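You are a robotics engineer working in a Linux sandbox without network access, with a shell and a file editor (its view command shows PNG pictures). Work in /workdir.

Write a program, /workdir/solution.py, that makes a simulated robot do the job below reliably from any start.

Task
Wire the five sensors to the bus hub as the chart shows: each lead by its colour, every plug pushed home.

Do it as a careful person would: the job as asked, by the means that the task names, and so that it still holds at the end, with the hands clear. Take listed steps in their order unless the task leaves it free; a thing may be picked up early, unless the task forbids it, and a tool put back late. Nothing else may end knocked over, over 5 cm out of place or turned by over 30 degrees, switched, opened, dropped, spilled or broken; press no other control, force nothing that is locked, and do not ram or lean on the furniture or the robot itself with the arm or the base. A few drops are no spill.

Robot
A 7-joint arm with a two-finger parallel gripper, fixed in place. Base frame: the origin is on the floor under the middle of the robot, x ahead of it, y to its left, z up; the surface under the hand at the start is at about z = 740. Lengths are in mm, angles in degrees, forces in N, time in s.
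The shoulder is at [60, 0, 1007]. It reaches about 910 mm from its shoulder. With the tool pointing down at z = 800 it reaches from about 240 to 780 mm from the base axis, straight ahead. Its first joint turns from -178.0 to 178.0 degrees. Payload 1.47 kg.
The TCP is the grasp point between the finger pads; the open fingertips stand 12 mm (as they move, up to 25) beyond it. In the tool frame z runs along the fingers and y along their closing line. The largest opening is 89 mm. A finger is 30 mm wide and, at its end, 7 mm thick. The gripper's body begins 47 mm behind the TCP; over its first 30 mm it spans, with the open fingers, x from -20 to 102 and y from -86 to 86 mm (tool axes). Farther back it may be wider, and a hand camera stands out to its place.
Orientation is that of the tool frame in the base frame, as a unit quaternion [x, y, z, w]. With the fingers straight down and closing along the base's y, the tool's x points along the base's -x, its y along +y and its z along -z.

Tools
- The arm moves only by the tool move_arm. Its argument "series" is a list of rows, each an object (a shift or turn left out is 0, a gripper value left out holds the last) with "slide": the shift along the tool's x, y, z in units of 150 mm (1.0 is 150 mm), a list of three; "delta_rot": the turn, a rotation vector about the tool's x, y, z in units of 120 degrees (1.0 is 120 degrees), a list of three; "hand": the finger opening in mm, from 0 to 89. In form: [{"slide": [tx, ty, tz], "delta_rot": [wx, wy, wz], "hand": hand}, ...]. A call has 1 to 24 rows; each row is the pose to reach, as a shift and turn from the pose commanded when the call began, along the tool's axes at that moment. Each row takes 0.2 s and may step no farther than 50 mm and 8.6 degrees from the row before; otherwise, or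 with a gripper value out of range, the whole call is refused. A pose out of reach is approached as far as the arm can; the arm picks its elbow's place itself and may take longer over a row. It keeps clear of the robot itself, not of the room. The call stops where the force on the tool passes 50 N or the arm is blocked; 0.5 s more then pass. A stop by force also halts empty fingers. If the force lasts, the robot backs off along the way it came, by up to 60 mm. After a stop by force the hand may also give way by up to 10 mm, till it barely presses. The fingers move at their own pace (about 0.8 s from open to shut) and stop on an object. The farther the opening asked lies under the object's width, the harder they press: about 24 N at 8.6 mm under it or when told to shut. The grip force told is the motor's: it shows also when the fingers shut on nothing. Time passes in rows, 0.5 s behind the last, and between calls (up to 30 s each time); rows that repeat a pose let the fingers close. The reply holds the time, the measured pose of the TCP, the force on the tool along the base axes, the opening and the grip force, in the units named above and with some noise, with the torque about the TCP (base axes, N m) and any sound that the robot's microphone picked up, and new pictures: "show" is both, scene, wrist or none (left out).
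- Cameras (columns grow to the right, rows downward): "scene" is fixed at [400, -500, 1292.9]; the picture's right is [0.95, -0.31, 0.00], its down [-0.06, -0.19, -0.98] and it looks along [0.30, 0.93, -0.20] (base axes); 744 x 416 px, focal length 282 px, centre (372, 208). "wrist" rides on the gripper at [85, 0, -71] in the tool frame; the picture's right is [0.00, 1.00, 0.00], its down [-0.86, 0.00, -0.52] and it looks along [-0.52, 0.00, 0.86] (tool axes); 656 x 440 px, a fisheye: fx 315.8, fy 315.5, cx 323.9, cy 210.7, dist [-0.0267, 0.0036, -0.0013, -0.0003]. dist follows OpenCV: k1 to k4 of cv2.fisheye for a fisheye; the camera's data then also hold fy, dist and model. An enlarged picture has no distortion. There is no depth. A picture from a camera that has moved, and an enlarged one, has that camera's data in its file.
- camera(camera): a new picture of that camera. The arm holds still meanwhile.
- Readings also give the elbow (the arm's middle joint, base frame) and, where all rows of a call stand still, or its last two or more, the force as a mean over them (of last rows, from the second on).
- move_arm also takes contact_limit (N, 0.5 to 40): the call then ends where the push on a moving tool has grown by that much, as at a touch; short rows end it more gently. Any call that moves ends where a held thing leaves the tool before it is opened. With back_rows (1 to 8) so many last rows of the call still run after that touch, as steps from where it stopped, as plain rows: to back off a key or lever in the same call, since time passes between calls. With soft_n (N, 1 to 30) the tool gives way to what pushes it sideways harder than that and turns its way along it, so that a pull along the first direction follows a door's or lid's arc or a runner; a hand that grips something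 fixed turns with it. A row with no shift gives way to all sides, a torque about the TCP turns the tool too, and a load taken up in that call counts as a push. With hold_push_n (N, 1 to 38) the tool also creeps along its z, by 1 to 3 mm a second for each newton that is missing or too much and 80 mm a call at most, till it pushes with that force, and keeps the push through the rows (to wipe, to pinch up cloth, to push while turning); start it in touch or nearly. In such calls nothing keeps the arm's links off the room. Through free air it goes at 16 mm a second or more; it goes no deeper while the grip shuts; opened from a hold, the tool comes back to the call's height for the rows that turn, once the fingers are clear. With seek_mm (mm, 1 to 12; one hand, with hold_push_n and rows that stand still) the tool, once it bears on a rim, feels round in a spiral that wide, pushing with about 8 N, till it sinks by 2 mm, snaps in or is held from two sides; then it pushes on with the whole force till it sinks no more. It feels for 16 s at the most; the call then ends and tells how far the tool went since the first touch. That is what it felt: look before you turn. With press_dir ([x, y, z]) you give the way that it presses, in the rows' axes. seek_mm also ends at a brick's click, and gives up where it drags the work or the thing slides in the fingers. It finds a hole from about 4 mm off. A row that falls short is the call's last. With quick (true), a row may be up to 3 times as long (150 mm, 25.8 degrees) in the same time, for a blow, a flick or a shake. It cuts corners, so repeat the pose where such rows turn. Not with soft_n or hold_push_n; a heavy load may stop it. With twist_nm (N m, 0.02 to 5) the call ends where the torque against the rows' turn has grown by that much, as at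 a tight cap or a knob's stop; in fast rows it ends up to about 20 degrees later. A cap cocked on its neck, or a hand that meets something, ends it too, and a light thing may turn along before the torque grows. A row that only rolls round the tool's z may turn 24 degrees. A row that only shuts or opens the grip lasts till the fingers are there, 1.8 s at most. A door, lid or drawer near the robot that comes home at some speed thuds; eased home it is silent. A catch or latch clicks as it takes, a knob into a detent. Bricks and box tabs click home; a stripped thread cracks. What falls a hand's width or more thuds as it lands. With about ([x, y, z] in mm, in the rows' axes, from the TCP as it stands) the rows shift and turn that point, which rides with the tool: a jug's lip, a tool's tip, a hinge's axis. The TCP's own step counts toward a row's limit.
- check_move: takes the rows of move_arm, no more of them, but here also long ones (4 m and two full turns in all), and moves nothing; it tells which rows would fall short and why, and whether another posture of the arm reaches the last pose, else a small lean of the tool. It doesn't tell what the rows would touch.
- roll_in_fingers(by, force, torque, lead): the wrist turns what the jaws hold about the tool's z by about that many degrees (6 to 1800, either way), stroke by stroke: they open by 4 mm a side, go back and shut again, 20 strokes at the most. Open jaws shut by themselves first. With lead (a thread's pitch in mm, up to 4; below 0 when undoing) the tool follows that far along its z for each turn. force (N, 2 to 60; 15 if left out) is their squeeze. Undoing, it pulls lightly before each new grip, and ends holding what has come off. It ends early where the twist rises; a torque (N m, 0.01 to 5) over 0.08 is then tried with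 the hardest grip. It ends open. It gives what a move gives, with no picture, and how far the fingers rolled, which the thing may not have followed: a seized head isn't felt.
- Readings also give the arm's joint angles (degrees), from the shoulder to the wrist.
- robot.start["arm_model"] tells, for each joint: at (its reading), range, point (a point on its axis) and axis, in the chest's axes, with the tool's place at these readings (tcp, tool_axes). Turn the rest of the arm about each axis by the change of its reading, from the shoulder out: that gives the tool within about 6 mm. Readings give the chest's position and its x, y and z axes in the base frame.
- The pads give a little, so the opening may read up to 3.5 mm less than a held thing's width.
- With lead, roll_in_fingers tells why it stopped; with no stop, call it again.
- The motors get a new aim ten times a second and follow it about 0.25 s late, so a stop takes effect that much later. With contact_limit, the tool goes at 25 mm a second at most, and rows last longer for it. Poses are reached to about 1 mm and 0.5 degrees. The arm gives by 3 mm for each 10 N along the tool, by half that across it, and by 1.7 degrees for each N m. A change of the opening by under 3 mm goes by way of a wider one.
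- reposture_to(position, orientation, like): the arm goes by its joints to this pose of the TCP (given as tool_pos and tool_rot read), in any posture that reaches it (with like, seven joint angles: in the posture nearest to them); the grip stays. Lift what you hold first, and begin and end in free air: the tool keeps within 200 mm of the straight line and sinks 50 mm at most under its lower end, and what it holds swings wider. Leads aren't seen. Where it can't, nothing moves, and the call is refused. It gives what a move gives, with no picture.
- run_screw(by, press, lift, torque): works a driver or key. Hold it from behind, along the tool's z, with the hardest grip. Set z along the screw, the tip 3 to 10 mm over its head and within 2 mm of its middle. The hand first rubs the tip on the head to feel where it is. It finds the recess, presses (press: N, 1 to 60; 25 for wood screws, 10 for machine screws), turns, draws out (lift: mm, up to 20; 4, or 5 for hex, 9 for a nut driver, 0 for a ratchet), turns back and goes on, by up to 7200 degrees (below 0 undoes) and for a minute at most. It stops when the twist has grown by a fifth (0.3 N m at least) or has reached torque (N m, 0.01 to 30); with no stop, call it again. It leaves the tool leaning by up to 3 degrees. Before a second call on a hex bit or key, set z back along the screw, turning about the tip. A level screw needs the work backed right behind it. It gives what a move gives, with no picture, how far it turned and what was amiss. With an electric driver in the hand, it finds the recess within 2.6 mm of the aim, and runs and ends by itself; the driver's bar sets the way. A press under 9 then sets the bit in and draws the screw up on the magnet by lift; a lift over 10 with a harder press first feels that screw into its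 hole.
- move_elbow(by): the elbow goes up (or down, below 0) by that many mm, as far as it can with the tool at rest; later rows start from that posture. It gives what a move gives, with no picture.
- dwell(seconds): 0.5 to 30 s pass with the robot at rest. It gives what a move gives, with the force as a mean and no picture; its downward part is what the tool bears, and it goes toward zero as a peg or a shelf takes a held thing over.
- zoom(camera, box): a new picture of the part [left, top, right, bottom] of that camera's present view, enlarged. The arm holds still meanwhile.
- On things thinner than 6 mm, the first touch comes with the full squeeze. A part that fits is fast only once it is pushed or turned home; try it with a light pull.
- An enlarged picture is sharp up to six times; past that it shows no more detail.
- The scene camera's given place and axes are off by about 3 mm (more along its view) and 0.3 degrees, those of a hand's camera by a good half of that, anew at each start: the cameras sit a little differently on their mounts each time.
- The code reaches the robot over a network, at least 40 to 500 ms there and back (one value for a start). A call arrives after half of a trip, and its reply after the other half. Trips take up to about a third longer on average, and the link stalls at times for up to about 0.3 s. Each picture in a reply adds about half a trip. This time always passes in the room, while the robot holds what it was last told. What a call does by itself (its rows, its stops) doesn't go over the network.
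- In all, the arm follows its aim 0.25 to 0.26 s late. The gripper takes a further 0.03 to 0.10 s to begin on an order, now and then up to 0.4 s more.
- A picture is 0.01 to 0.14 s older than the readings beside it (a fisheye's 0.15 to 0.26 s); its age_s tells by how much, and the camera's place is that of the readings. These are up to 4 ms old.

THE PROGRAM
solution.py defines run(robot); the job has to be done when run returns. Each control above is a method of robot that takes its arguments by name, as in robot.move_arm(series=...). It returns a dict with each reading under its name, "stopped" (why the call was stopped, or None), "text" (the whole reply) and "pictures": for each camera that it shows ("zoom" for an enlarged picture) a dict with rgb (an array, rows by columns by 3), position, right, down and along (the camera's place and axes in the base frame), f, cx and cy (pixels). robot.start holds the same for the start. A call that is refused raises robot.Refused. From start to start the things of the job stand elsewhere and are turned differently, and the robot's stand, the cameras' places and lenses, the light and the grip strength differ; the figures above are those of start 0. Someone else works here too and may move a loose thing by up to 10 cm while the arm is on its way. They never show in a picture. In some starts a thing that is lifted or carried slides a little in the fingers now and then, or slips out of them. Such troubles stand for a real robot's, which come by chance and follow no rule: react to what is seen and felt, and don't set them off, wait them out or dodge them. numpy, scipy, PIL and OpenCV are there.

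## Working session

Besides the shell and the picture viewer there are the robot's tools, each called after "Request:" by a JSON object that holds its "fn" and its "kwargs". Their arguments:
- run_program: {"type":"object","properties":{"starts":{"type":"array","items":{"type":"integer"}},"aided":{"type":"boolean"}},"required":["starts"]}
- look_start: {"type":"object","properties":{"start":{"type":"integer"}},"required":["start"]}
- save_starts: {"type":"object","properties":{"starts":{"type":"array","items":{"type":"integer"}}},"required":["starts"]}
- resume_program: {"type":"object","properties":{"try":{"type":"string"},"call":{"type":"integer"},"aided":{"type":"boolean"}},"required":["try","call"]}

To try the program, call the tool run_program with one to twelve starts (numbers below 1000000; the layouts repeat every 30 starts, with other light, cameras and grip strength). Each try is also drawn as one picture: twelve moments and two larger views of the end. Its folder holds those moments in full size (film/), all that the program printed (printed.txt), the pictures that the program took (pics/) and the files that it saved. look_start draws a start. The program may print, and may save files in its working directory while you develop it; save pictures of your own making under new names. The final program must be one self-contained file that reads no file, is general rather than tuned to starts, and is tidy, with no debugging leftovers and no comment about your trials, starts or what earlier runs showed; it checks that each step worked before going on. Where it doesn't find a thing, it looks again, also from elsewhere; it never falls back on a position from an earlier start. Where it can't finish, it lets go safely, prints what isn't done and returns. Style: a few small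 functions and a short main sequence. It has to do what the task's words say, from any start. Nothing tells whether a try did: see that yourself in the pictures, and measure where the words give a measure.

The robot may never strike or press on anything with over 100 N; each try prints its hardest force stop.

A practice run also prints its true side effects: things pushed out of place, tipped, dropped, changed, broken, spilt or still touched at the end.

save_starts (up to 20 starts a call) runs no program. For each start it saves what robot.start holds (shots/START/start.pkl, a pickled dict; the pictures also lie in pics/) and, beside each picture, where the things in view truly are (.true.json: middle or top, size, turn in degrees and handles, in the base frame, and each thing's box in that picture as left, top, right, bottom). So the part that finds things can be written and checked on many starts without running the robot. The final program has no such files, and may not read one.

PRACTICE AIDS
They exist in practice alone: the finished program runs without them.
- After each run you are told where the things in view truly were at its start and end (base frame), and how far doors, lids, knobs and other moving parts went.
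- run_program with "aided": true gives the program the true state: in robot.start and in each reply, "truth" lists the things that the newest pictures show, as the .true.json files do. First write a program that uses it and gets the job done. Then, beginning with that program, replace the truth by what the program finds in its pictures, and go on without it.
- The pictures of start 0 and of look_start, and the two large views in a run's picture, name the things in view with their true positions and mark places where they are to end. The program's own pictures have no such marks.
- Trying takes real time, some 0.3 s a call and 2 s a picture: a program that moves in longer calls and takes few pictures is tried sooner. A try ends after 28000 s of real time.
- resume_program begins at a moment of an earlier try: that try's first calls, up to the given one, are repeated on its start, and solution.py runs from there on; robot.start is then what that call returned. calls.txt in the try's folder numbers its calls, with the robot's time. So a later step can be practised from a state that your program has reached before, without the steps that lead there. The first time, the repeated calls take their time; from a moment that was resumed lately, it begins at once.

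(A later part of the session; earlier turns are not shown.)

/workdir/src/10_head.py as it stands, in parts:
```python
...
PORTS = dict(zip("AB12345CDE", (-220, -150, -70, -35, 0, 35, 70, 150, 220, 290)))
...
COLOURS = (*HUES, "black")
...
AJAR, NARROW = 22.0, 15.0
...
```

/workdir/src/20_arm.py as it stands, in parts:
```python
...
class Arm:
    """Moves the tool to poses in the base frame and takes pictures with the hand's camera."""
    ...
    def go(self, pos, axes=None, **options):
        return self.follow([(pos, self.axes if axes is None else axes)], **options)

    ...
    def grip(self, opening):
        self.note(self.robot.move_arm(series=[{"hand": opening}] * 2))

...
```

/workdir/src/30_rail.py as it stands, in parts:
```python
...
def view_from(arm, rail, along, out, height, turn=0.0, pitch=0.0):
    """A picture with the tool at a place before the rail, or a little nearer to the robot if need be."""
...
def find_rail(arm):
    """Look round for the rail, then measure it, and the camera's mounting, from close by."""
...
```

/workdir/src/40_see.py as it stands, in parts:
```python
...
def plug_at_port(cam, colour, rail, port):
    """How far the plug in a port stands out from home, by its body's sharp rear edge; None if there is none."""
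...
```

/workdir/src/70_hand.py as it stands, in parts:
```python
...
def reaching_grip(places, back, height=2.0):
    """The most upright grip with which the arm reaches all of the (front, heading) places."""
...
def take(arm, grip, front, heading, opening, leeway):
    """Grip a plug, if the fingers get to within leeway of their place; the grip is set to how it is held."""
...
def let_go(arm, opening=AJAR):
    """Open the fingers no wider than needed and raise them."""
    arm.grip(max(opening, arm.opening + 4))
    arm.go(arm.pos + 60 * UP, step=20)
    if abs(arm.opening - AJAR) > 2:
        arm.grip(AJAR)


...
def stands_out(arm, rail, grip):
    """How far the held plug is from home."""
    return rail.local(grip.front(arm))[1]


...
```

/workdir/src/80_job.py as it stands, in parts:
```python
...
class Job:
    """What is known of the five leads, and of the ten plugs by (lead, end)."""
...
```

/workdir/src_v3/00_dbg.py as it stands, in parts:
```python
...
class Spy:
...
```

View /workdir/v/s.png

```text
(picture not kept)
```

```bash
cd /workdir && cat src/50_lead* src/60_plan* src/75_lift*
```

```text
# ---------------------------------------------------------------- the leads, seen from above

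Lead = namedtuple("Lead", "plugs mask points bend")
BENCH = np.arange(-410, 400) + 1j * np.arange(8, 420)[:, None]


def cable_maps(cam, distance):
    """One layer for each colour that passes 0.5 on its cable, also over the dark beyond the bench."""
    ground = cv2.medianBlur(cam["rgb"], int(17 * cam["f"] / distance) * 2 + 1)
    red, green, blue = np.moveaxis(np.log((blur(cam["rgb"], 0.8) + 12) / (ground + 12.0)), -1, 0)
    look = np.dstack([np.maximum(-(red + green + blue) / 3, 0), red - green, (red + green) / 2 - blue])
    sizes = np.linalg.norm(CABLE_LOOKS, axis=1)
    match = look @ CABLE_LOOKS.T / sizes
    return (match * (match == match.max(2, keepdims=True)) / sizes).astype(np.float32)


def top_view(views, rail, places, distance):
    """Which of the places show each colour of cable, each by the nearest picture that has it in view."""
    points = rail.on_bench(places, CABLE_WIDTH / 2)
    nearest = np.argmin([np.linalg.norm(points - cam["position"], axis=-1) + 1e4 * ~unhidden(cam, points)
                         for cam in views], 0)
    shown = np.zeros((len(COLOURS), *places.shape), bool)
    for index, cam in enumerate(views):
        for layer, strength in zip(shown, cv2.split(cable_maps(cam, distance))):
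            layer |= (sample(cam, strength, points) > 0.5) & (nearest == index) & unhidden(cam, points)
    shown[COLOURS.index("black")] &= (places.imag < BENCH_EDGE.imag - 6) & (places.real < BENCH_EDGE.real - 10)
    return shown


def bridged(mask):
    """A cable's mask with its short gaps filled."""
    filled = mask.copy()
    for angle in np.radians(np.arange(0, 180, 10)):
        tip = np.round(11 * np.array([np.cos(angle), np.sin(angle)])).astype(int)
        line = cv2.line(np.zeros((23, 23), np.uint8), tuple(11 - tip), tuple(11 + tip), 1)
        filled |= cv2.morphologyEx(mask.astype(np.uint8), cv2.MORPH_CLOSE, line) > 0
    return filled


def find_lead(shown, plugs):
    """The lead whose plugs lie at these places, from its colour's top view; its bend is farthest from them.
    With no plug in sight, the longest piece of cable is taken, from where it is nearest to the rail."""
    pieces = ndimage.label(cv2.dilate(shown.astype(np.uint8), np.ones((13, 13))))[0]
    plugs = plugs or [BENCH[pieces == np.bincount(pieces[shown]).argmax()][0]]
    distance = np.min([abs(BENCH - plug) for plug in plugs], 0)
    mask = shown & np.isin(pieces, pieces[distance < 25]) & (distance < LEG + 50)
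    points = np.r_[BENCH[mask][::7], plugs]
    distance = np.min([abs(points - plug) for plug in plugs], 0)
    return Lead(np.array(plugs), mask, points, points[distance >= distance.max() - 6].mean())


def grip_spots(places, top, lead, bend):
    """Places to grip a lead near its bend: the cost by what is in the fingers' way and by how far
    it is from the bend, the place, and the direction across the cable that points into the bend."""
    own, others = places[top[lead]], places[np.delete(top, lead, 0).any(0)]
    for seed in own[abs(own - bend) < 55][::12]:
        spot = own[abs(own - seed) < 14].mean()
        along = np.exp(0.5j * np.angle(((own[abs(own - spot) < 15] - spot) ** 2).sum()))
        mine, theirs = (own - spot) / along, (others - spot) / along
        clutter = np.r_[mine[abs(mine.imag) > 7], theirs]
        blocking = np.sum((abs(clutter.real) < FINGER_HALF + 2) & (abs(clutter.imag) < NARROW / 2 + 10))
        unseen = np.sum(np.histogram(mine.real[abs(mine.imag) < 6], 10, (-15, 15))[0] == 0)
        yield blocking + 15 * unseen + 1.5 * abs(spot - bend), spot, 1j * along * np.sign(mine.imag.mean() or 1)

# ---------------------------------------------------------------- the order of the work
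# A lead is plugged in only when it covers no loose one by it; till then leads are lifted into other lanes.
# For the planning, a lead is where it lies (first), in one of the lanes, or plugged in (last).

LANES = np.linspace(-265, 310, 16)
LANE_PLUGS = np.array([-45 + 110j, 45 + 110j])
LANE_SHAPE = np.array([-52 + 90j, 52 + 90j, -45 + 310j, 45 + 310j])
WAYS = np.exp(-2j * np.pi * np.arange(72) / 72)


def outlines(shapes):
    """How far each set of points extends in each direction."""
    return np.array([(np.asarray(points)[:, None] * WAYS).real.max(0) for points in shapes])


def clash(first, second, margin):
    """For each pair of outlines, how badly they overlap or come nearer than the margin (0 to 3)."""
    gap = -(first[:, None] + np.roll(second, len(WAYS) // 2, -1)).min(-1)
    return np.minimum(np.logaddexp(0, (margin - gap) / 10) / 2, 3)


def plugged_shape(ports):
    """The corners of what a lead covers when it is plugged in at these places."""
    depth = np.sqrt(max((LEG + 15) ** 2 - np.ptp(ports) ** 2 / 4, 80 ** 2))
    return np.r_[ports, ports + 70j, ports.mean() + [-25, 25] + 1j * depth]


def holding_down(lead, other):
    """How much another lead hinders the lifting of one: by lying over it, or by lying at its bend."""
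    touching = (lead.mask & ndimage.maximum_filter(other.mask, 7)).any()
    covered = np.sum(bridged(lead.mask) & ~lead.mask & other.mask) if touching else 0
    return min(covered / 25, 4) + np.clip((25 - abs(other.points - lead.bend).min()) / 10, 0, 1)


def step_costs(job, shapes, this):
    """What it costs to lift a lead, to lay it into a lane and to plug it in, for all places of all leads."""
    def spread(table, *leads):
        sizes = [len(shapes[k]) if k in leads else 1 for k in shapes]
        return np.einsum(np.float32(table), leads, sorted(leads)).reshape(sizes)

    lead, ports, own = job.leads[this], job.ports[this], shapes[this]
    plugs = [lead.plugs, *(LANES[:, None] + LANE_PLUGS), ports]
    lying = np.arange(len(own)) == 0
    plugged = np.r_[np.zeros(len(own) - 1), np.inf]
    span = np.array([abs(ends[:, None] - ports).max() for ends in plugs])
    curled = abs(lead.plugs - lead.bend).min() < 120
    awkward = job.misses[this].sum() + 10 * (len(lead.plugs) < 2)
    lift = spread(plugged + 1 + 0.5 * job.lifts[this] + lying * 3 * curled, this)
    lay = spread(plugged + np.where(lying, np.inf, 0), this)
    plug = spread(plugged + (np.maximum(span - 335, 0) / 25) ** 2 + lying * awkward, this)
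    for other in shapes.keys() - {this}:
        loose = np.arange(len(shapes[other])) < len(shapes[other]) - 1
        held = np.outer(lying, np.arange(len(loose)) == 0) * holding_down(lead, job.leads[other])
        covering = 3 * clash(np.maximum(own, own[-1]), shapes[other], 15)
        covered = 1.5 * clash(outlines(plugs), shapes[other], 30)
        lift = lift + spread(held, this, other)
        lay = lay + spread(clash(own, shapes[other], 8) * np.where(loose, 3, 0.15), this, other)
        plug = plug + spread(held + np.where(loose, covering, covered), this, other)
    return lift, lay, plug


def cheapest_step(job):
    """The first step of the cheapest way to plug in the leads that are loose at both ends."""
    shapes = {}
    for this, lead in job.leads.items():
        later = [*(LANES[:, None] + LANE_SHAPE), plugged_shape(job.ports[this])]
        shapes[this] = outlines([lead.points] + ([] if job.seated[this].any() else later))
    costs = {this: (axis, *step_costs(job, shapes, this))
             for axis, this in enumerate(shapes) if not job.seated[this].any()}
    to_go = np.full([len(places) for places in shapes.values()], np.inf, np.float32)
    to_go.flat[-1] = 0
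    for _ in range(8):
        for axis, lift, lay, plug in costs.values():
            by_lane = lift + (lay + to_go).min(axis, keepdims=True)
            to_go = np.minimum(to_go, np.minimum(by_lane, plug + to_go.take([-1], axis)))
    steps = []
    for this, (axis, lift, lay, plug) in costs.items():
        moved = tuple(slice(None) if k == axis else 0 for k in range(to_go.ndim))
        steps += [(cost, this, lane) for cost, lane in zip(lift.flat[0] + (lay[moved] + to_go[moved])[1:-1], LANES)]
        steps.append((plug.flat[0] + to_go[moved][-1], this, None))
    dbg_plan(costs, to_go)  #DBG
    return min(steps, key=lambda step: step[0])[1:]


def next_step(job):
    """A lead, and the lane to lift it into or None to plug it in; None if nothing more can be done.
    A lead that is in at one end comes first, and is lifted if its other plug can't be seen or got in."""
    untouched = any(not job.seated[lead].any() for lead in job.leads)
    for lead, end in np.argwhere(~job.seated & job.seated[:, ::-1]):
        if (lead, end) in job.loose and job.misses[lead, end] < MOST_MISSES + job.failed_lifts[lead]:
            return lead, None
        if job.lifts[lead] < MOST_LIFTS or not untouched:
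            return lead, job.ports[lead].mean()
    return cheapest_step(job) if untouched else None

# ---------------------------------------------------------------- handling a cable

HANG_HEIGHT, NEAREST_REACH = 320.0, 255.0


def holding_pose(point, axes):
    """The pose with the fingertips at a point, leaning outward as far as is needed to reach it."""
    for lean in range(0, 45, 5):
        leaning = Rot.from_rotvec(rightward(heading_of(point - SHOULDER)) * lean, degrees=True).as_matrix() @ axes
        pos = point - (FINGER_REACH - CABLE_WIDTH / 2) * leaning[:, 2]
        if stretch(pos, leaning) < 690:
            break
    return pos, leaning


def holds_cable(arm):
    return abs(arm.opening - CABLE_WIDTH) < 1.5


def pinch(arm, point, heading):
    """Grip a cable that runs along heading, on the bench or drooping over its edge."""
    pos, axes = holding_pose(point - 3 * UP, tool_axes(heading))
    if reach_down(arm, pos, axes, NARROW) > 15:
        return False
    if not arm.reply["stopped"]:
        arm.go(pos - 10 * UP, axes, step=3, contact_limit=4)
    arm.go(arm.pos + 0.7 * UP)
    arm.grip(0)
    dbg('pinch', arm.opening, arm.pos[2] - pos[2])  #DBG
    return holds_cable(arm)


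def tug_free(arm, rail, cam, plug, cable, clutter, attempt):
    """Draw a plug that the fingers can't get at to a clear place, by its cable."""
    def trouble(shift):
        place = plug.middle + shift
        there = in_the_way(cam, clutter, place, plug.heading, AJAR + 10) + 10 * max(45 - rail.local(place)[1], 0)
        return there + 0.3 * (np.linalg.norm(shift) + in_the_way(cam, clutter, place - shift / 2, plug.heading, 0))

    shift = min((side * rightward(plug.heading) - back * ahead(plug.heading)
                 for side in (-45, -25, 0, 25, 45) for back in (0, 25, 50) if side or back > 25), key=trouble)
    costs = [in_the_way(cam, clutter, *spot, NARROW) + 6 * step for step, spot in enumerate(cable)]
    point, heading = cable[1 + np.argsort(costs[1:])[3 * attempt % 9]]
    dbg('tug', np.array(costs).round(), rail.local(plug.middle + shift))  #DBG
    if pinch(arm, point - 2.5 * UP, heading + 180) and arm.go(arm.pos + 5 * UP, step=5, contact_limit=4):
        arm.go(arm.pos + 1.15 * shift, step=5, contact_limit=4)
    let_go(arm, NARROW)


def find_grip(arm, rail, this, lead, attempt):
    """From above a lead's bend: where to grip it, and the heading from there into the bend; None if nowhere."""
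    bend = rail.on_bench(lead.bend, CABLE_WIDTH / 2)
    outward = heading_of(bend)
    cam = view_over(arm, bend + max(NEAREST_REACH + 40 - np.hypot(*bend[:2]), 0) * ahead(outward), outward + 90)
    places = lead.bend + np.arange(-80, 81) + 1j * np.arange(-80, 81)[:, None]
    spots = [(cost, rail.on_bench(spot, CABLE_WIDTH / 2), rail.heading - 90 - np.degrees(np.angle(inward)))
             for cost, spot, inward in grip_spots(places, top_view([cam], rail, places, 200), this, lead.bend)]
    spots = sorted((spot for spot in spots if np.hypot(*spot[1][:2]) > NEAREST_REACH), key=lambda spot: spot[0])
    for _ in range(attempt % 3):
        spots = [spot for spot in spots if np.linalg.norm(spot[1] - spots[0][1]) > 15] or spots
    if spots: dbg('spot at', round(spots[0][0]), rail.local(spots[0][1])[:2].round(), round(wrap(spots[0][2] - rail.heading)), 'bend', np.round(lead.bend))  #DBG
    return spots[0][1:] if spots else None


def lift_into_lane(arm, rail, lead, point, heading, lane, size):
    """Lift a lead by its bend until its plugs hang free, and lay it down with its plugs toward the rail.
    A size under 1 makes the whole swing smaller."""
    def spare_turn(side):
        twist = (heading + side - heading_of(point - SHOULDER)) % 360
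        swing = wrap(heading_of(over - SHOULDER) - heading_of(point - SHOULDER))
        return min(180 - abs(twist - 180), 180 - abs(twist + wrap(rail.heading - heading) - swing - 180), 30)

    over = rail.at(lane, 130, size * HANG_HEIGHT)
    way = rail.on_bench(lead.plugs.mean(), CABLE_WIDTH / 2) - point
    rise = [point + part * way + size * height * UP
            for part, height in ((0, 30), (0.15, 140), (0.55, 230), (0.6, HANG_HEIGHT))]
    arc = [rail.at(lane, 65 + size * 250 * np.sin(angle), 8 + size * 240 * np.cos(angle))
           for angle in np.radians(range(0, 91, 15))]
    side = max((90, -90), key=spare_turn)
    first, last = tool_axes(heading + side), tool_axes(rail.heading + side)
    done = arm.travel(*holding_pose(point + 110 * UP, first)) and pinch(arm, point, heading + side)
    if done:
        done = (arm.follow([holding_pose(place, first) for place in rise], contact_limit=7) and holds_cable(arm)
                and arm.go(*holding_pose(over, last), contact_limit=7) and holds_cable(arm))
        dbg('carried', done)  #DBG
        if done:
            arm.follow([holding_pose(place, last) for place in arc], contact_limit=7)
        elif holds_cable(arm):
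            arm.go(*holding_pose(point + 10 * UP, first), contact_limit=7)
    let_go(arm, NARROW)
    return done
```

```bash
cd /workdir && cat mk.sh mkfinal.sh; echo ----; cat exbase.py; echo ----; cat ex10.py; echo ----; cat ex11.py; echo ----; cat src/00_dbg*; echo; cat src/30_rail*
```

```text
#!/bin/sh
cat src/10_head.py src/00_dbg.py src/[2-8]*.py "$@" > solution.py
#!/bin/sh
cat src/10_head.py src/[2-8]*.py | grep -v '#DBG' | python -c "
import re,sys
print(re.sub(r'\n+(# -{20,} )', r'\n\n\n\1', sys.stdin.read()), end='')" > ${1:-solution.py}
----

def resume(robot,r,seated):
    arm=Arm(Spy(robot)); rail=Rail(r[:3],r[3]); arm.mount_error=np.array(r[4:]); arm.dbg_rail=(rail.origin,rail.heading)
    job=Job(rail,[list(x) for x in ('B1','2D','A3','4E','5C')]); job.seated=np.isin(job.chart,list(seated))
    return arm,rail,job
----
def run(robot):
    arm,rail,job=resume(robot,[407.17,561.81,772.87,45.02,-0.96,1.61,-1.66,0.31,-0.04,0.14],'B15CD')
    survey(arm,job)
    move_lead(arm,job,1,job.ports[1].mean())
    survey(arm,job)
    # as if the plug were not seen
    views=find_plugs(arm,job,range(5),4)
    job.leads[1]=find_lead(top_view(views,rail,BENCH,330)[1],[job.ports[1,1]+28j])
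    move_lead(arm,job,1,job.ports[1].mean())
    survey(arm,job)
    # as if no plug of blue were seen
    views=find_plugs(arm,job,range(5),4)
    job.leads[3]=find_lead(top_view(views,rail,BENCH,330)[3],[])
    dbg('blue',job.leads[3].plugs,job.leads[3].bend)
    move_lead(arm,job,3,310)
    wire_up(arm,job)
    print(job.undone())
----

# ---- fault injection for practice only
_rng = np.random.default_rng(); _plug_in = plug_in; _carry = carry; _follow = Arm.follow; _left = {'half': 2, 'false': 1, 'drop': 2, 'lead': 2}
def _fault(kind, p):
    if _left[kind] and _rng.random() < p:
        _left[kind] -= 1; dbg('FAULT', kind); return True
def plug_in(arm, rail, grip, port):
    kind = 'half' if _fault('half', 0.15) else 'false' if _fault('false', 0.1) else None
    if kind:
        for gap, step in ((32, 5), (25, 5), (19, 5), (_rng.uniform(3, 8), 3)):
            arm.go(*grip.pose(rail.port(port) - gap * rail.inward, rail.heading), step=step, contact_limit=6)
        dbg('left at', stands_out(arm, rail, grip))
        arm.grip(19)
        return kind == 'false'
    return _plug_in(arm, rail, grip, port)
def carry(arm, rail, grip, front, heading):
    if _fault('drop', 0.15):
        f = grip.front(arm); u = _rng.uniform(0.2, 1)
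        _carry(arm, rail, grip, f + u * (front - f), heading_of(arm.axes[:, 1]) + 90 + u * wrap(heading - heading_of(arm.axes[:, 1]) - 90))
        arm.grip(20); arm.grip(0)
        return False
    return _carry(arm, rail, grip, front, heading)
def _f(s, poses, **k):
    if len(poses) in (4, 7) and _fault('lead', 0.12):
        _follow(s, poses[:_rng.integers(2, 5)], **k); s.grip(12); s.grip(0)
        return False
    return _follow(s, poses, **k)
Arm.follow = _f
----
import pickle, time
_LOG = open('log.txt', 'w'); _PICS = []; _T = [0.0]
def dbg(*a):
    print(f'{_T[0]:.0f}', *[np.round(x, 2).tolist() if isinstance(x, (np.ndarray, float, np.floating)) else x for x in a], file=_LOG, flush=True)
def dbg_reply(arm):
    r = arm.reply; _T[0] = r['t']
    ex = [l for l in r['text'].split('\n') if l.split(':')[0] not in ('t', 'tool_pos', 'tool_rot', 'ft_force', 'ft_torque', 'opening', 'grasp_force', 'joint angles', 'elbow', 'chest position', 'chest axes', 'mean force') and not l.startswith('joints')]
    print('      .', r['t'], r['tool_pos'], 'F', np.round(arm.force, 1).tolist(), 'o', r['opening'], 'q', np.round(r['joint angles']).astype(int).tolist(), [e[:110] for e in ex] or '', file=_LOG, flush=True)
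def dbg_pic(arm, cam):
    n = len(_PICS); _PICS.append(0)
    arm.truth = getattr(arm.robot, 'truth', None)
    d = {k: v for k, v in cam.items() if k != 'rgb'}
    d.update(png=cv2.imencode('.png', cam['rgb'])[1].tobytes(), pos=arm.pos, axes=arm.axes, opening=arm.opening, truth=arm.truth, t=_T[0], rail=getattr(arm, 'dbg_rail', None))
    with open('pics.pkl', 'ab') as f: pickle.dump(d, f)
    dbg('pic', n, cam.get('model', 'zoom'))
    cam['n'] = n
    return cam
class Spy:
    def __init__(s, r): s._r = r; s.start = r.start; s.Refused = r.Refused; s.truth = r.start.get('truth'); s.calls = 0
    def __getattr__(s, n):
        def f(**k):
            s.calls += 1
            o = getattr(s._r, n)(**k)
            if 'truth' in o: s.truth = o['truth']
            return o
        return f
def dbg_plan(costs, to_go):
    st = [0] * to_go.ndim; out = []
    for _ in range(20):
        opts = []
        for this, (axis, lift, lay, plug) in costs.items():
            B = lambda a, s: np.broadcast_to(a, to_go.shape)[tuple(s)]
            for k in range(1, to_go.shape[axis]):
                s2 = list(st); s2[axis] = k; last = k == to_go.shape[axis] - 1
                c = B(plug, st) if last else B(lift, st) + B(lay, s2)
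                opts.append((c + to_go[tuple(s2)], c, s2, COLOURS[this][:3] + ('' if last else f'>{LANES[k-1]:.0f}')))
        best = min(opts, key=lambda o: o[0])
        if not np.isfinite(best[0]): break
        st = best[2]; out.append(f'{best[3]}({best[1]:.1f})')
    dbg('plan', round(float(to_go.flat[0]), 1), len(out), ' '.join(out))


# ---------------------------------------------------------------- the rail

class Rail:
    """The rail's pose: port 3's mouth, and the heading in which plugs go in."""

    def __init__(self, origin, heading):
        self.origin, self.heading = np.array(origin, float), heading
        self.inward, self.along = ahead(heading), rightward(heading)

    def at(self, along, out, height):
        """The point so far along the rail, out from its face and over the bench."""
        return self.origin + along * self.along - out * self.inward + (height - PORT_HEIGHT) * UP

    def local(self, point):
        """A point as (along, out, height)."""
        offset = point - self.origin
        return np.array([offset @ self.along, -offset @ self.inward, offset[2] + PORT_HEIGHT])

    def place(self, point):
        """A point's place on the bench."""
        return complex(*self.local(point)[:2])

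    def on_bench(self, places, height):
        places = np.asarray(places)[..., None]
        return self.at(places.real, places.imag, height)

    def port(self, name):
        return self.at(PORTS[name], 0, PORT_HEIGHT)

    def label(self, name):
        return self.at(PORTS[name], -LABEL_BACK, LABEL_HEIGHT)


def spot_rail(cam):
    """The best match for the row of white labels on top of the rail, and its score."""
    res = 2.5
    along, back = np.meshgrid(np.arange(-240, 310, res), np.arange(-15, 16, res))
    pattern = np.where(abs(along) < 92, 0.2, 0.35)
    for name, place in PORTS.items():
        if name.isalpha():
            pattern[abs(along - place) < 23] = 0.5
        pattern[(abs(along - place) < 11) & (abs(back) < 11)] = 0.85
    pattern = blur(pattern, 1) - blur(pattern, 5)
    grey, found = log_grey(cam), []
    xs, ys = np.arange(-650, 650, res), np.arange(350, 850, res)
    facing = heading_of(cam["position"] + 150 * ahead(heading_of(cam["along"])))
    for heading in np.arange(facing - 60, facing + 60, 2.0):
        points = grid((NOMINAL_BENCH + LABEL_HEIGHT) * UP, rightward(heading), ahead(heading), xs, ys)
        top = sample(cam, grey, points)
        top = blur(top, 1) - blur(top, 5)
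        energy = cv2.matchTemplate(top * top, np.ones_like(pattern), cv2.TM_CCORR) + 0.002 * pattern.size
        match = cv2.matchTemplate(top, pattern, cv2.TM_CCORR) / np.sqrt(energy) / np.linalg.norm(pattern)
        _, score, _, (x, y) = cv2.minMaxLoc(match)
        mouth = points[y + 6, x + 96] - LABEL_BACK * ahead(heading) + (PORT_HEIGHT - LABEL_HEIGHT) * UP
        found.append((score, Rail(mouth, heading)))
    return max(found, key=lambda item: item[0])


def mark_offset(cam, grey, centre, across, up, is_ring, search):
    """Where a port's ring or its top label truly lies near centre, or None."""
    res = 0.4
    half = 27 if is_ring else 35
    x, y = np.meshgrid(*[np.arange(-half, half + 1) * res] * 2)
    size = np.hypot(x, y) if is_ring else np.maximum(abs(x), abs(y))
    shape = (size < 7.5) - 0.7 * (size < 2.4) if is_ring else (size < 11) - 0.3 * (size < 7)
    reach = int(search / res)
    span = np.arange(-half - reach, half + reach + 1) * res
    match = cv2.matchTemplate(sample(cam, grey, grid(centre, across, up, span, span)), blur(shape, 1.5),
                              cv2.TM_CCOEFF_NORMED)
    _, score, _, (i, j) = cv2.minMaxLoc(match)
    if score < 0.65 or min(i, j) == 0 or max(i, j) == 2 * reach:
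        return None
    dx, dy = (0.5 * (a - c) / (a - 2 * b + c - 1e-9) for a, b, c in (match[j, i - 1:i + 2], match[j - 1:j + 2, i]))
    return centre + res * ((i + dx - reach) * across + (j + dy - reach) * up)


def fit_rail(views, rail):
    """Fit the rail's pose and the camera's mounting error to the marks; also gives how many agree."""
    state = np.r_[rail.origin, rail.heading, np.zeros(6)]
    agree = 0
    for search, kinds in ((14, [Rail.label]), (4, [Rail.label, Rail.port]), (2, [Rail.label, Rail.port])):
        seen = []
        for index, view in enumerate(views):
            cam, grey = remounted(view, state[4:]), log_grey(view)
            for kind in kinds:
                up = UP if kind is Rail.port else rail.inward
                for name in PORTS:
                    if unhidden(cam, kind(rail, name)):
                        point = mark_offset(cam, grey, kind(rail, name), rail.along, up, kind is Rail.port, search)
                        if point is not None:
                            seen.append((index, kind, name, project(cam, point)))
        if len(seen) < 12:
            return rail, state[4:], 0

        def misfit(x):
            cams, guess = [remounted(view, x[4:]) for view in views], Rail(x[:3], x[3])
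            pixels = [project(cams[index], kind(guess, name)) - uv for index, kind, name, uv in seen]
            return np.r_[np.ravel(pixels) / 0.3, x[4:] / [1.5, 1.5, 2.5, 0.17, 0.17, 0.17]]

        fit = least_squares(misfit, state, loss="soft_l1")
        state, rail = fit.x, Rail(fit.x[:3], fit.x[3])
        agree = np.sum(np.hypot(*fit.fun[:-6].reshape(-1, 2).T) < 4)
    dbg('rail', np.round(state, 2).tolist(), agree, len(seen), 'rms', (0.3 * np.sqrt((fit.fun[:-6] ** 2).mean())).round(2))  #DBG
    return rail, state[4:], agree


def view_from(arm, rail, along, out, height, turn=0.0, pitch=0.0):
    """A picture with the tool at a place before the rail, or a little nearer to the robot if need be."""
    for nearer in (0, 40):
        pos = rail.at(along, out + nearer, height)
        if arm.travel(pos, tool_axes(wrist_allows(pos, rail.heading + turn), pitch)):
            break
    return arm.look()


def find_rail(arm):
    """Look round for the rail, then measure it, and the camera's mounting, from close by."""
    bearing = heading_of(arm.pos - SHOULDER)
    for turn in (None, 0, -35, 35, -70, 70, -105, 105):
        if turn is not None:
            arm.travel(460 * ahead(bearing + turn) + (NOMINAL_BENCH + 310) * UP, tool_axes(bearing + turn - 15))
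        score, rail = spot_rail(arm.look())
        dbg('spot', turn, score, rail.origin, rail.heading)  #DBG
        if score < 0.45:
            continue
        views = [view_from(arm, rail, 35, 85, 270)]
        score, rail = spot_rail(views[0])
        dbg('spot again', score, rail.origin, rail.heading)  #DBG
        if score < 0.45:
            continue
        for pose in ((-90, 60, 135, 20, 15), (30, 110, 150, -10, 30), (170, 50, 135, -35, 10),
                     (140, 30, 150, 180, -5), (-60, 30, 150, 180, -5)):
            views.append(view_from(arm, rail, *pose))
        rail, error, agree = fit_rail(views, rail)
        if agree >= 30:
            arm.mount_error = error
            return rail
    return None
```

```bash
cd /workdir && cp -r src src_v4 && cat > ex12.py <<'E'

def run(robot):
    arm=Arm(Spy(robot)); rail=find_rail(arm); arm.dbg_rail=(rail.origin,rail.heading)
    print('rail',np.r_[rail.origin,rail.heading,arm.mount_error].round(2).tolist())
    job=Job(rail,[list(x) for x in ('B1','2D','A3','4E','5C')])
    arm.grip(AJAR)
    for lead,end in np.ndindex(5,2):
        port=job.chart[lead,end]
        print(port, plug_at_port(view_from(arm, rail, PORTS[port], 95, 135, 180, -10), COLOURS[lead], rail, port))
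    for port in 'BC31':
        view_from(arm, rail, PORTS[port], 95, 135, 180, -10)
        front=rail.port(port); grip=reaching_grip([(front,rail.heading)],6)
        print(port,'take',take(arm,grip,front,rail.heading,AJAR,4),arm.opening, arm.reply['grasp_force'])
        for limit in (2,3,5,8,12,16,22):
            start=arm.pos
            free=arm.go(arm.pos-12*rail.inward,step=2,contact_limit=limit)
            print('  limit',limit,free,round(stands_out(arm,rail,grip),2),round(arm.force@rail.inward,1),arm.opening,arm.heard,arm.reply['stopped'])
            if free: break
            arm.go(arm.pos + 0.15 * (arm.force @ rail.inward) * rail.inward)
        arm.go(arm.pos-20*rail.inward,step=5,contact_limit=6)
        let_go(arm)
        view_from(arm, rail, PORTS[port], 95, 135, 180, -10)
E
./mk.sh ex12.py
```

```text
(no output)
```

Request:
{"fn": "resume_program", "kwargs": {"try": "025_start45014", "call": 819}}

```text
start 45014: the program ran to its end; ended at 1656 s after 136 calls; force stops 0; side effects: none; picture: runs/026_start45014/film.png
truly, at the start (base frame, mm): red lead middle [84.0, 485.0, 742.0]; red plug middle [201.0, 540.0, 746.0], turned -75.0 degrees; red plug middle [214.0, 494.0, 746.0], turned -75.0 degrees; yellow lead middle [402.0, 250.0, 742.0]; yellow plug middle [501.0, 330.0, 746.0], turned -61.0 degrees; yellow plug middle [528.0, 289.0, 746.0], turned -64.0 degrees; green lead middle [295.0, 282.0, 742.0]; green plug middle [366.0, 394.0, 746.0], turned -34.0 degrees; green plug middle [392.0, 361.0, 746.0], turned -45.0 degrees; blue lead middle [197.0, 500.0, 742.0]; blue plug middle [192.0, 630.0, 746.0], turned -9.0 degrees; blue plug middle [240.0, 623.0, 746.0], turned -8.0 degrees; black lead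 middle [264.0, 397.0, 742.0]; black plug middle [327.0, 511.0, 746.0], turned -40.0 degrees; black plug middle [364.0, 480.0, 746.0], turned -40.0 degrees
truly, at the end (base frame, mm): red lead middle [193.0, 436.0, 742.0]; red plug middle [237.0, 558.0, 746.0], turned -28.0 degrees; red plug middle [256.0, 545.0, 746.0], turned -20.0 degrees; yellow lead middle [332.0, 227.0, 744.0]; yellow plug middle [396.0, 339.0, 746.0], turned -56.0 degrees; yellow plug middle [451.0, 290.0, 746.0], turned -39.0 degrees; green lead middle [299.0, 285.0, 742.0]; green plug middle [371.0, 397.0, 746.0], turned -44.0 degrees; green plug middle [394.0, 364.0, 746.0], turned -35.0 degrees; blue lead middle [387.0, 179.0, 744.0]; blue plug middle [439.0, 305.0, 746.0], turned -44.0 degrees; blue plug middle [503.0, 244.0, 746.0], turned -37.0 degrees; black lead middle [300.0, 394.0, 753.0]; black plug middle [380.0, 507.0, 772.0], turned -45.0 degrees; black plug middle [424.0, 425.0, 747.0], turned -57.0 degrees; orange brush block middle [-25.0, 718.0, 777.0], turned -45.0 degrees
rail [334.97, 562.02, 772.44, 44.91, 1.27, 0.45, -0.12, 0.17, 0.1, 0.16]
B None
1 None
2 None
D None
A None
3 None
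4 None
E None
5 -0.5000000000000675
C -0.7500000000000355
B take False 0.2 18.4
  limit 2 True 11.24 -0.6 0.2  None
C take True 12.1 23.9
  limit 2 False -0.0 -0.1 12.1  stopped in row 2: the force on the tool changed by as much as was asked; the commanded pose now lies on the row's line, as far along as the tool got
  limit 3 False 0.07 0.4 12.1  stopped in row 2: the force on the tool changed by as much as was asked; the commanded pose now lies on the row's line, as far along as the tool got
  limit 5 False 0.21 -0.2 12.1  stopped in row 4: the force on the tool changed by as much as was asked; the commanded pose now lies on the row's line, as far along as the tool got
  limit 8 False 2.4 -3.3 12.1  stopped in row 5: the force on the tool changed by as much as was asked; the commanded pose now lies on the row's line, as far along as the tool got
  limit 12 True 12.73 0.4 12.1 heard: pop None
3 take False 0.0 19.2
  limit 2 True 11.24 -0.1 0.0  None
1 take False 0.0 19.4
  limit 2 True 11.17 0.1 0.0  None
```

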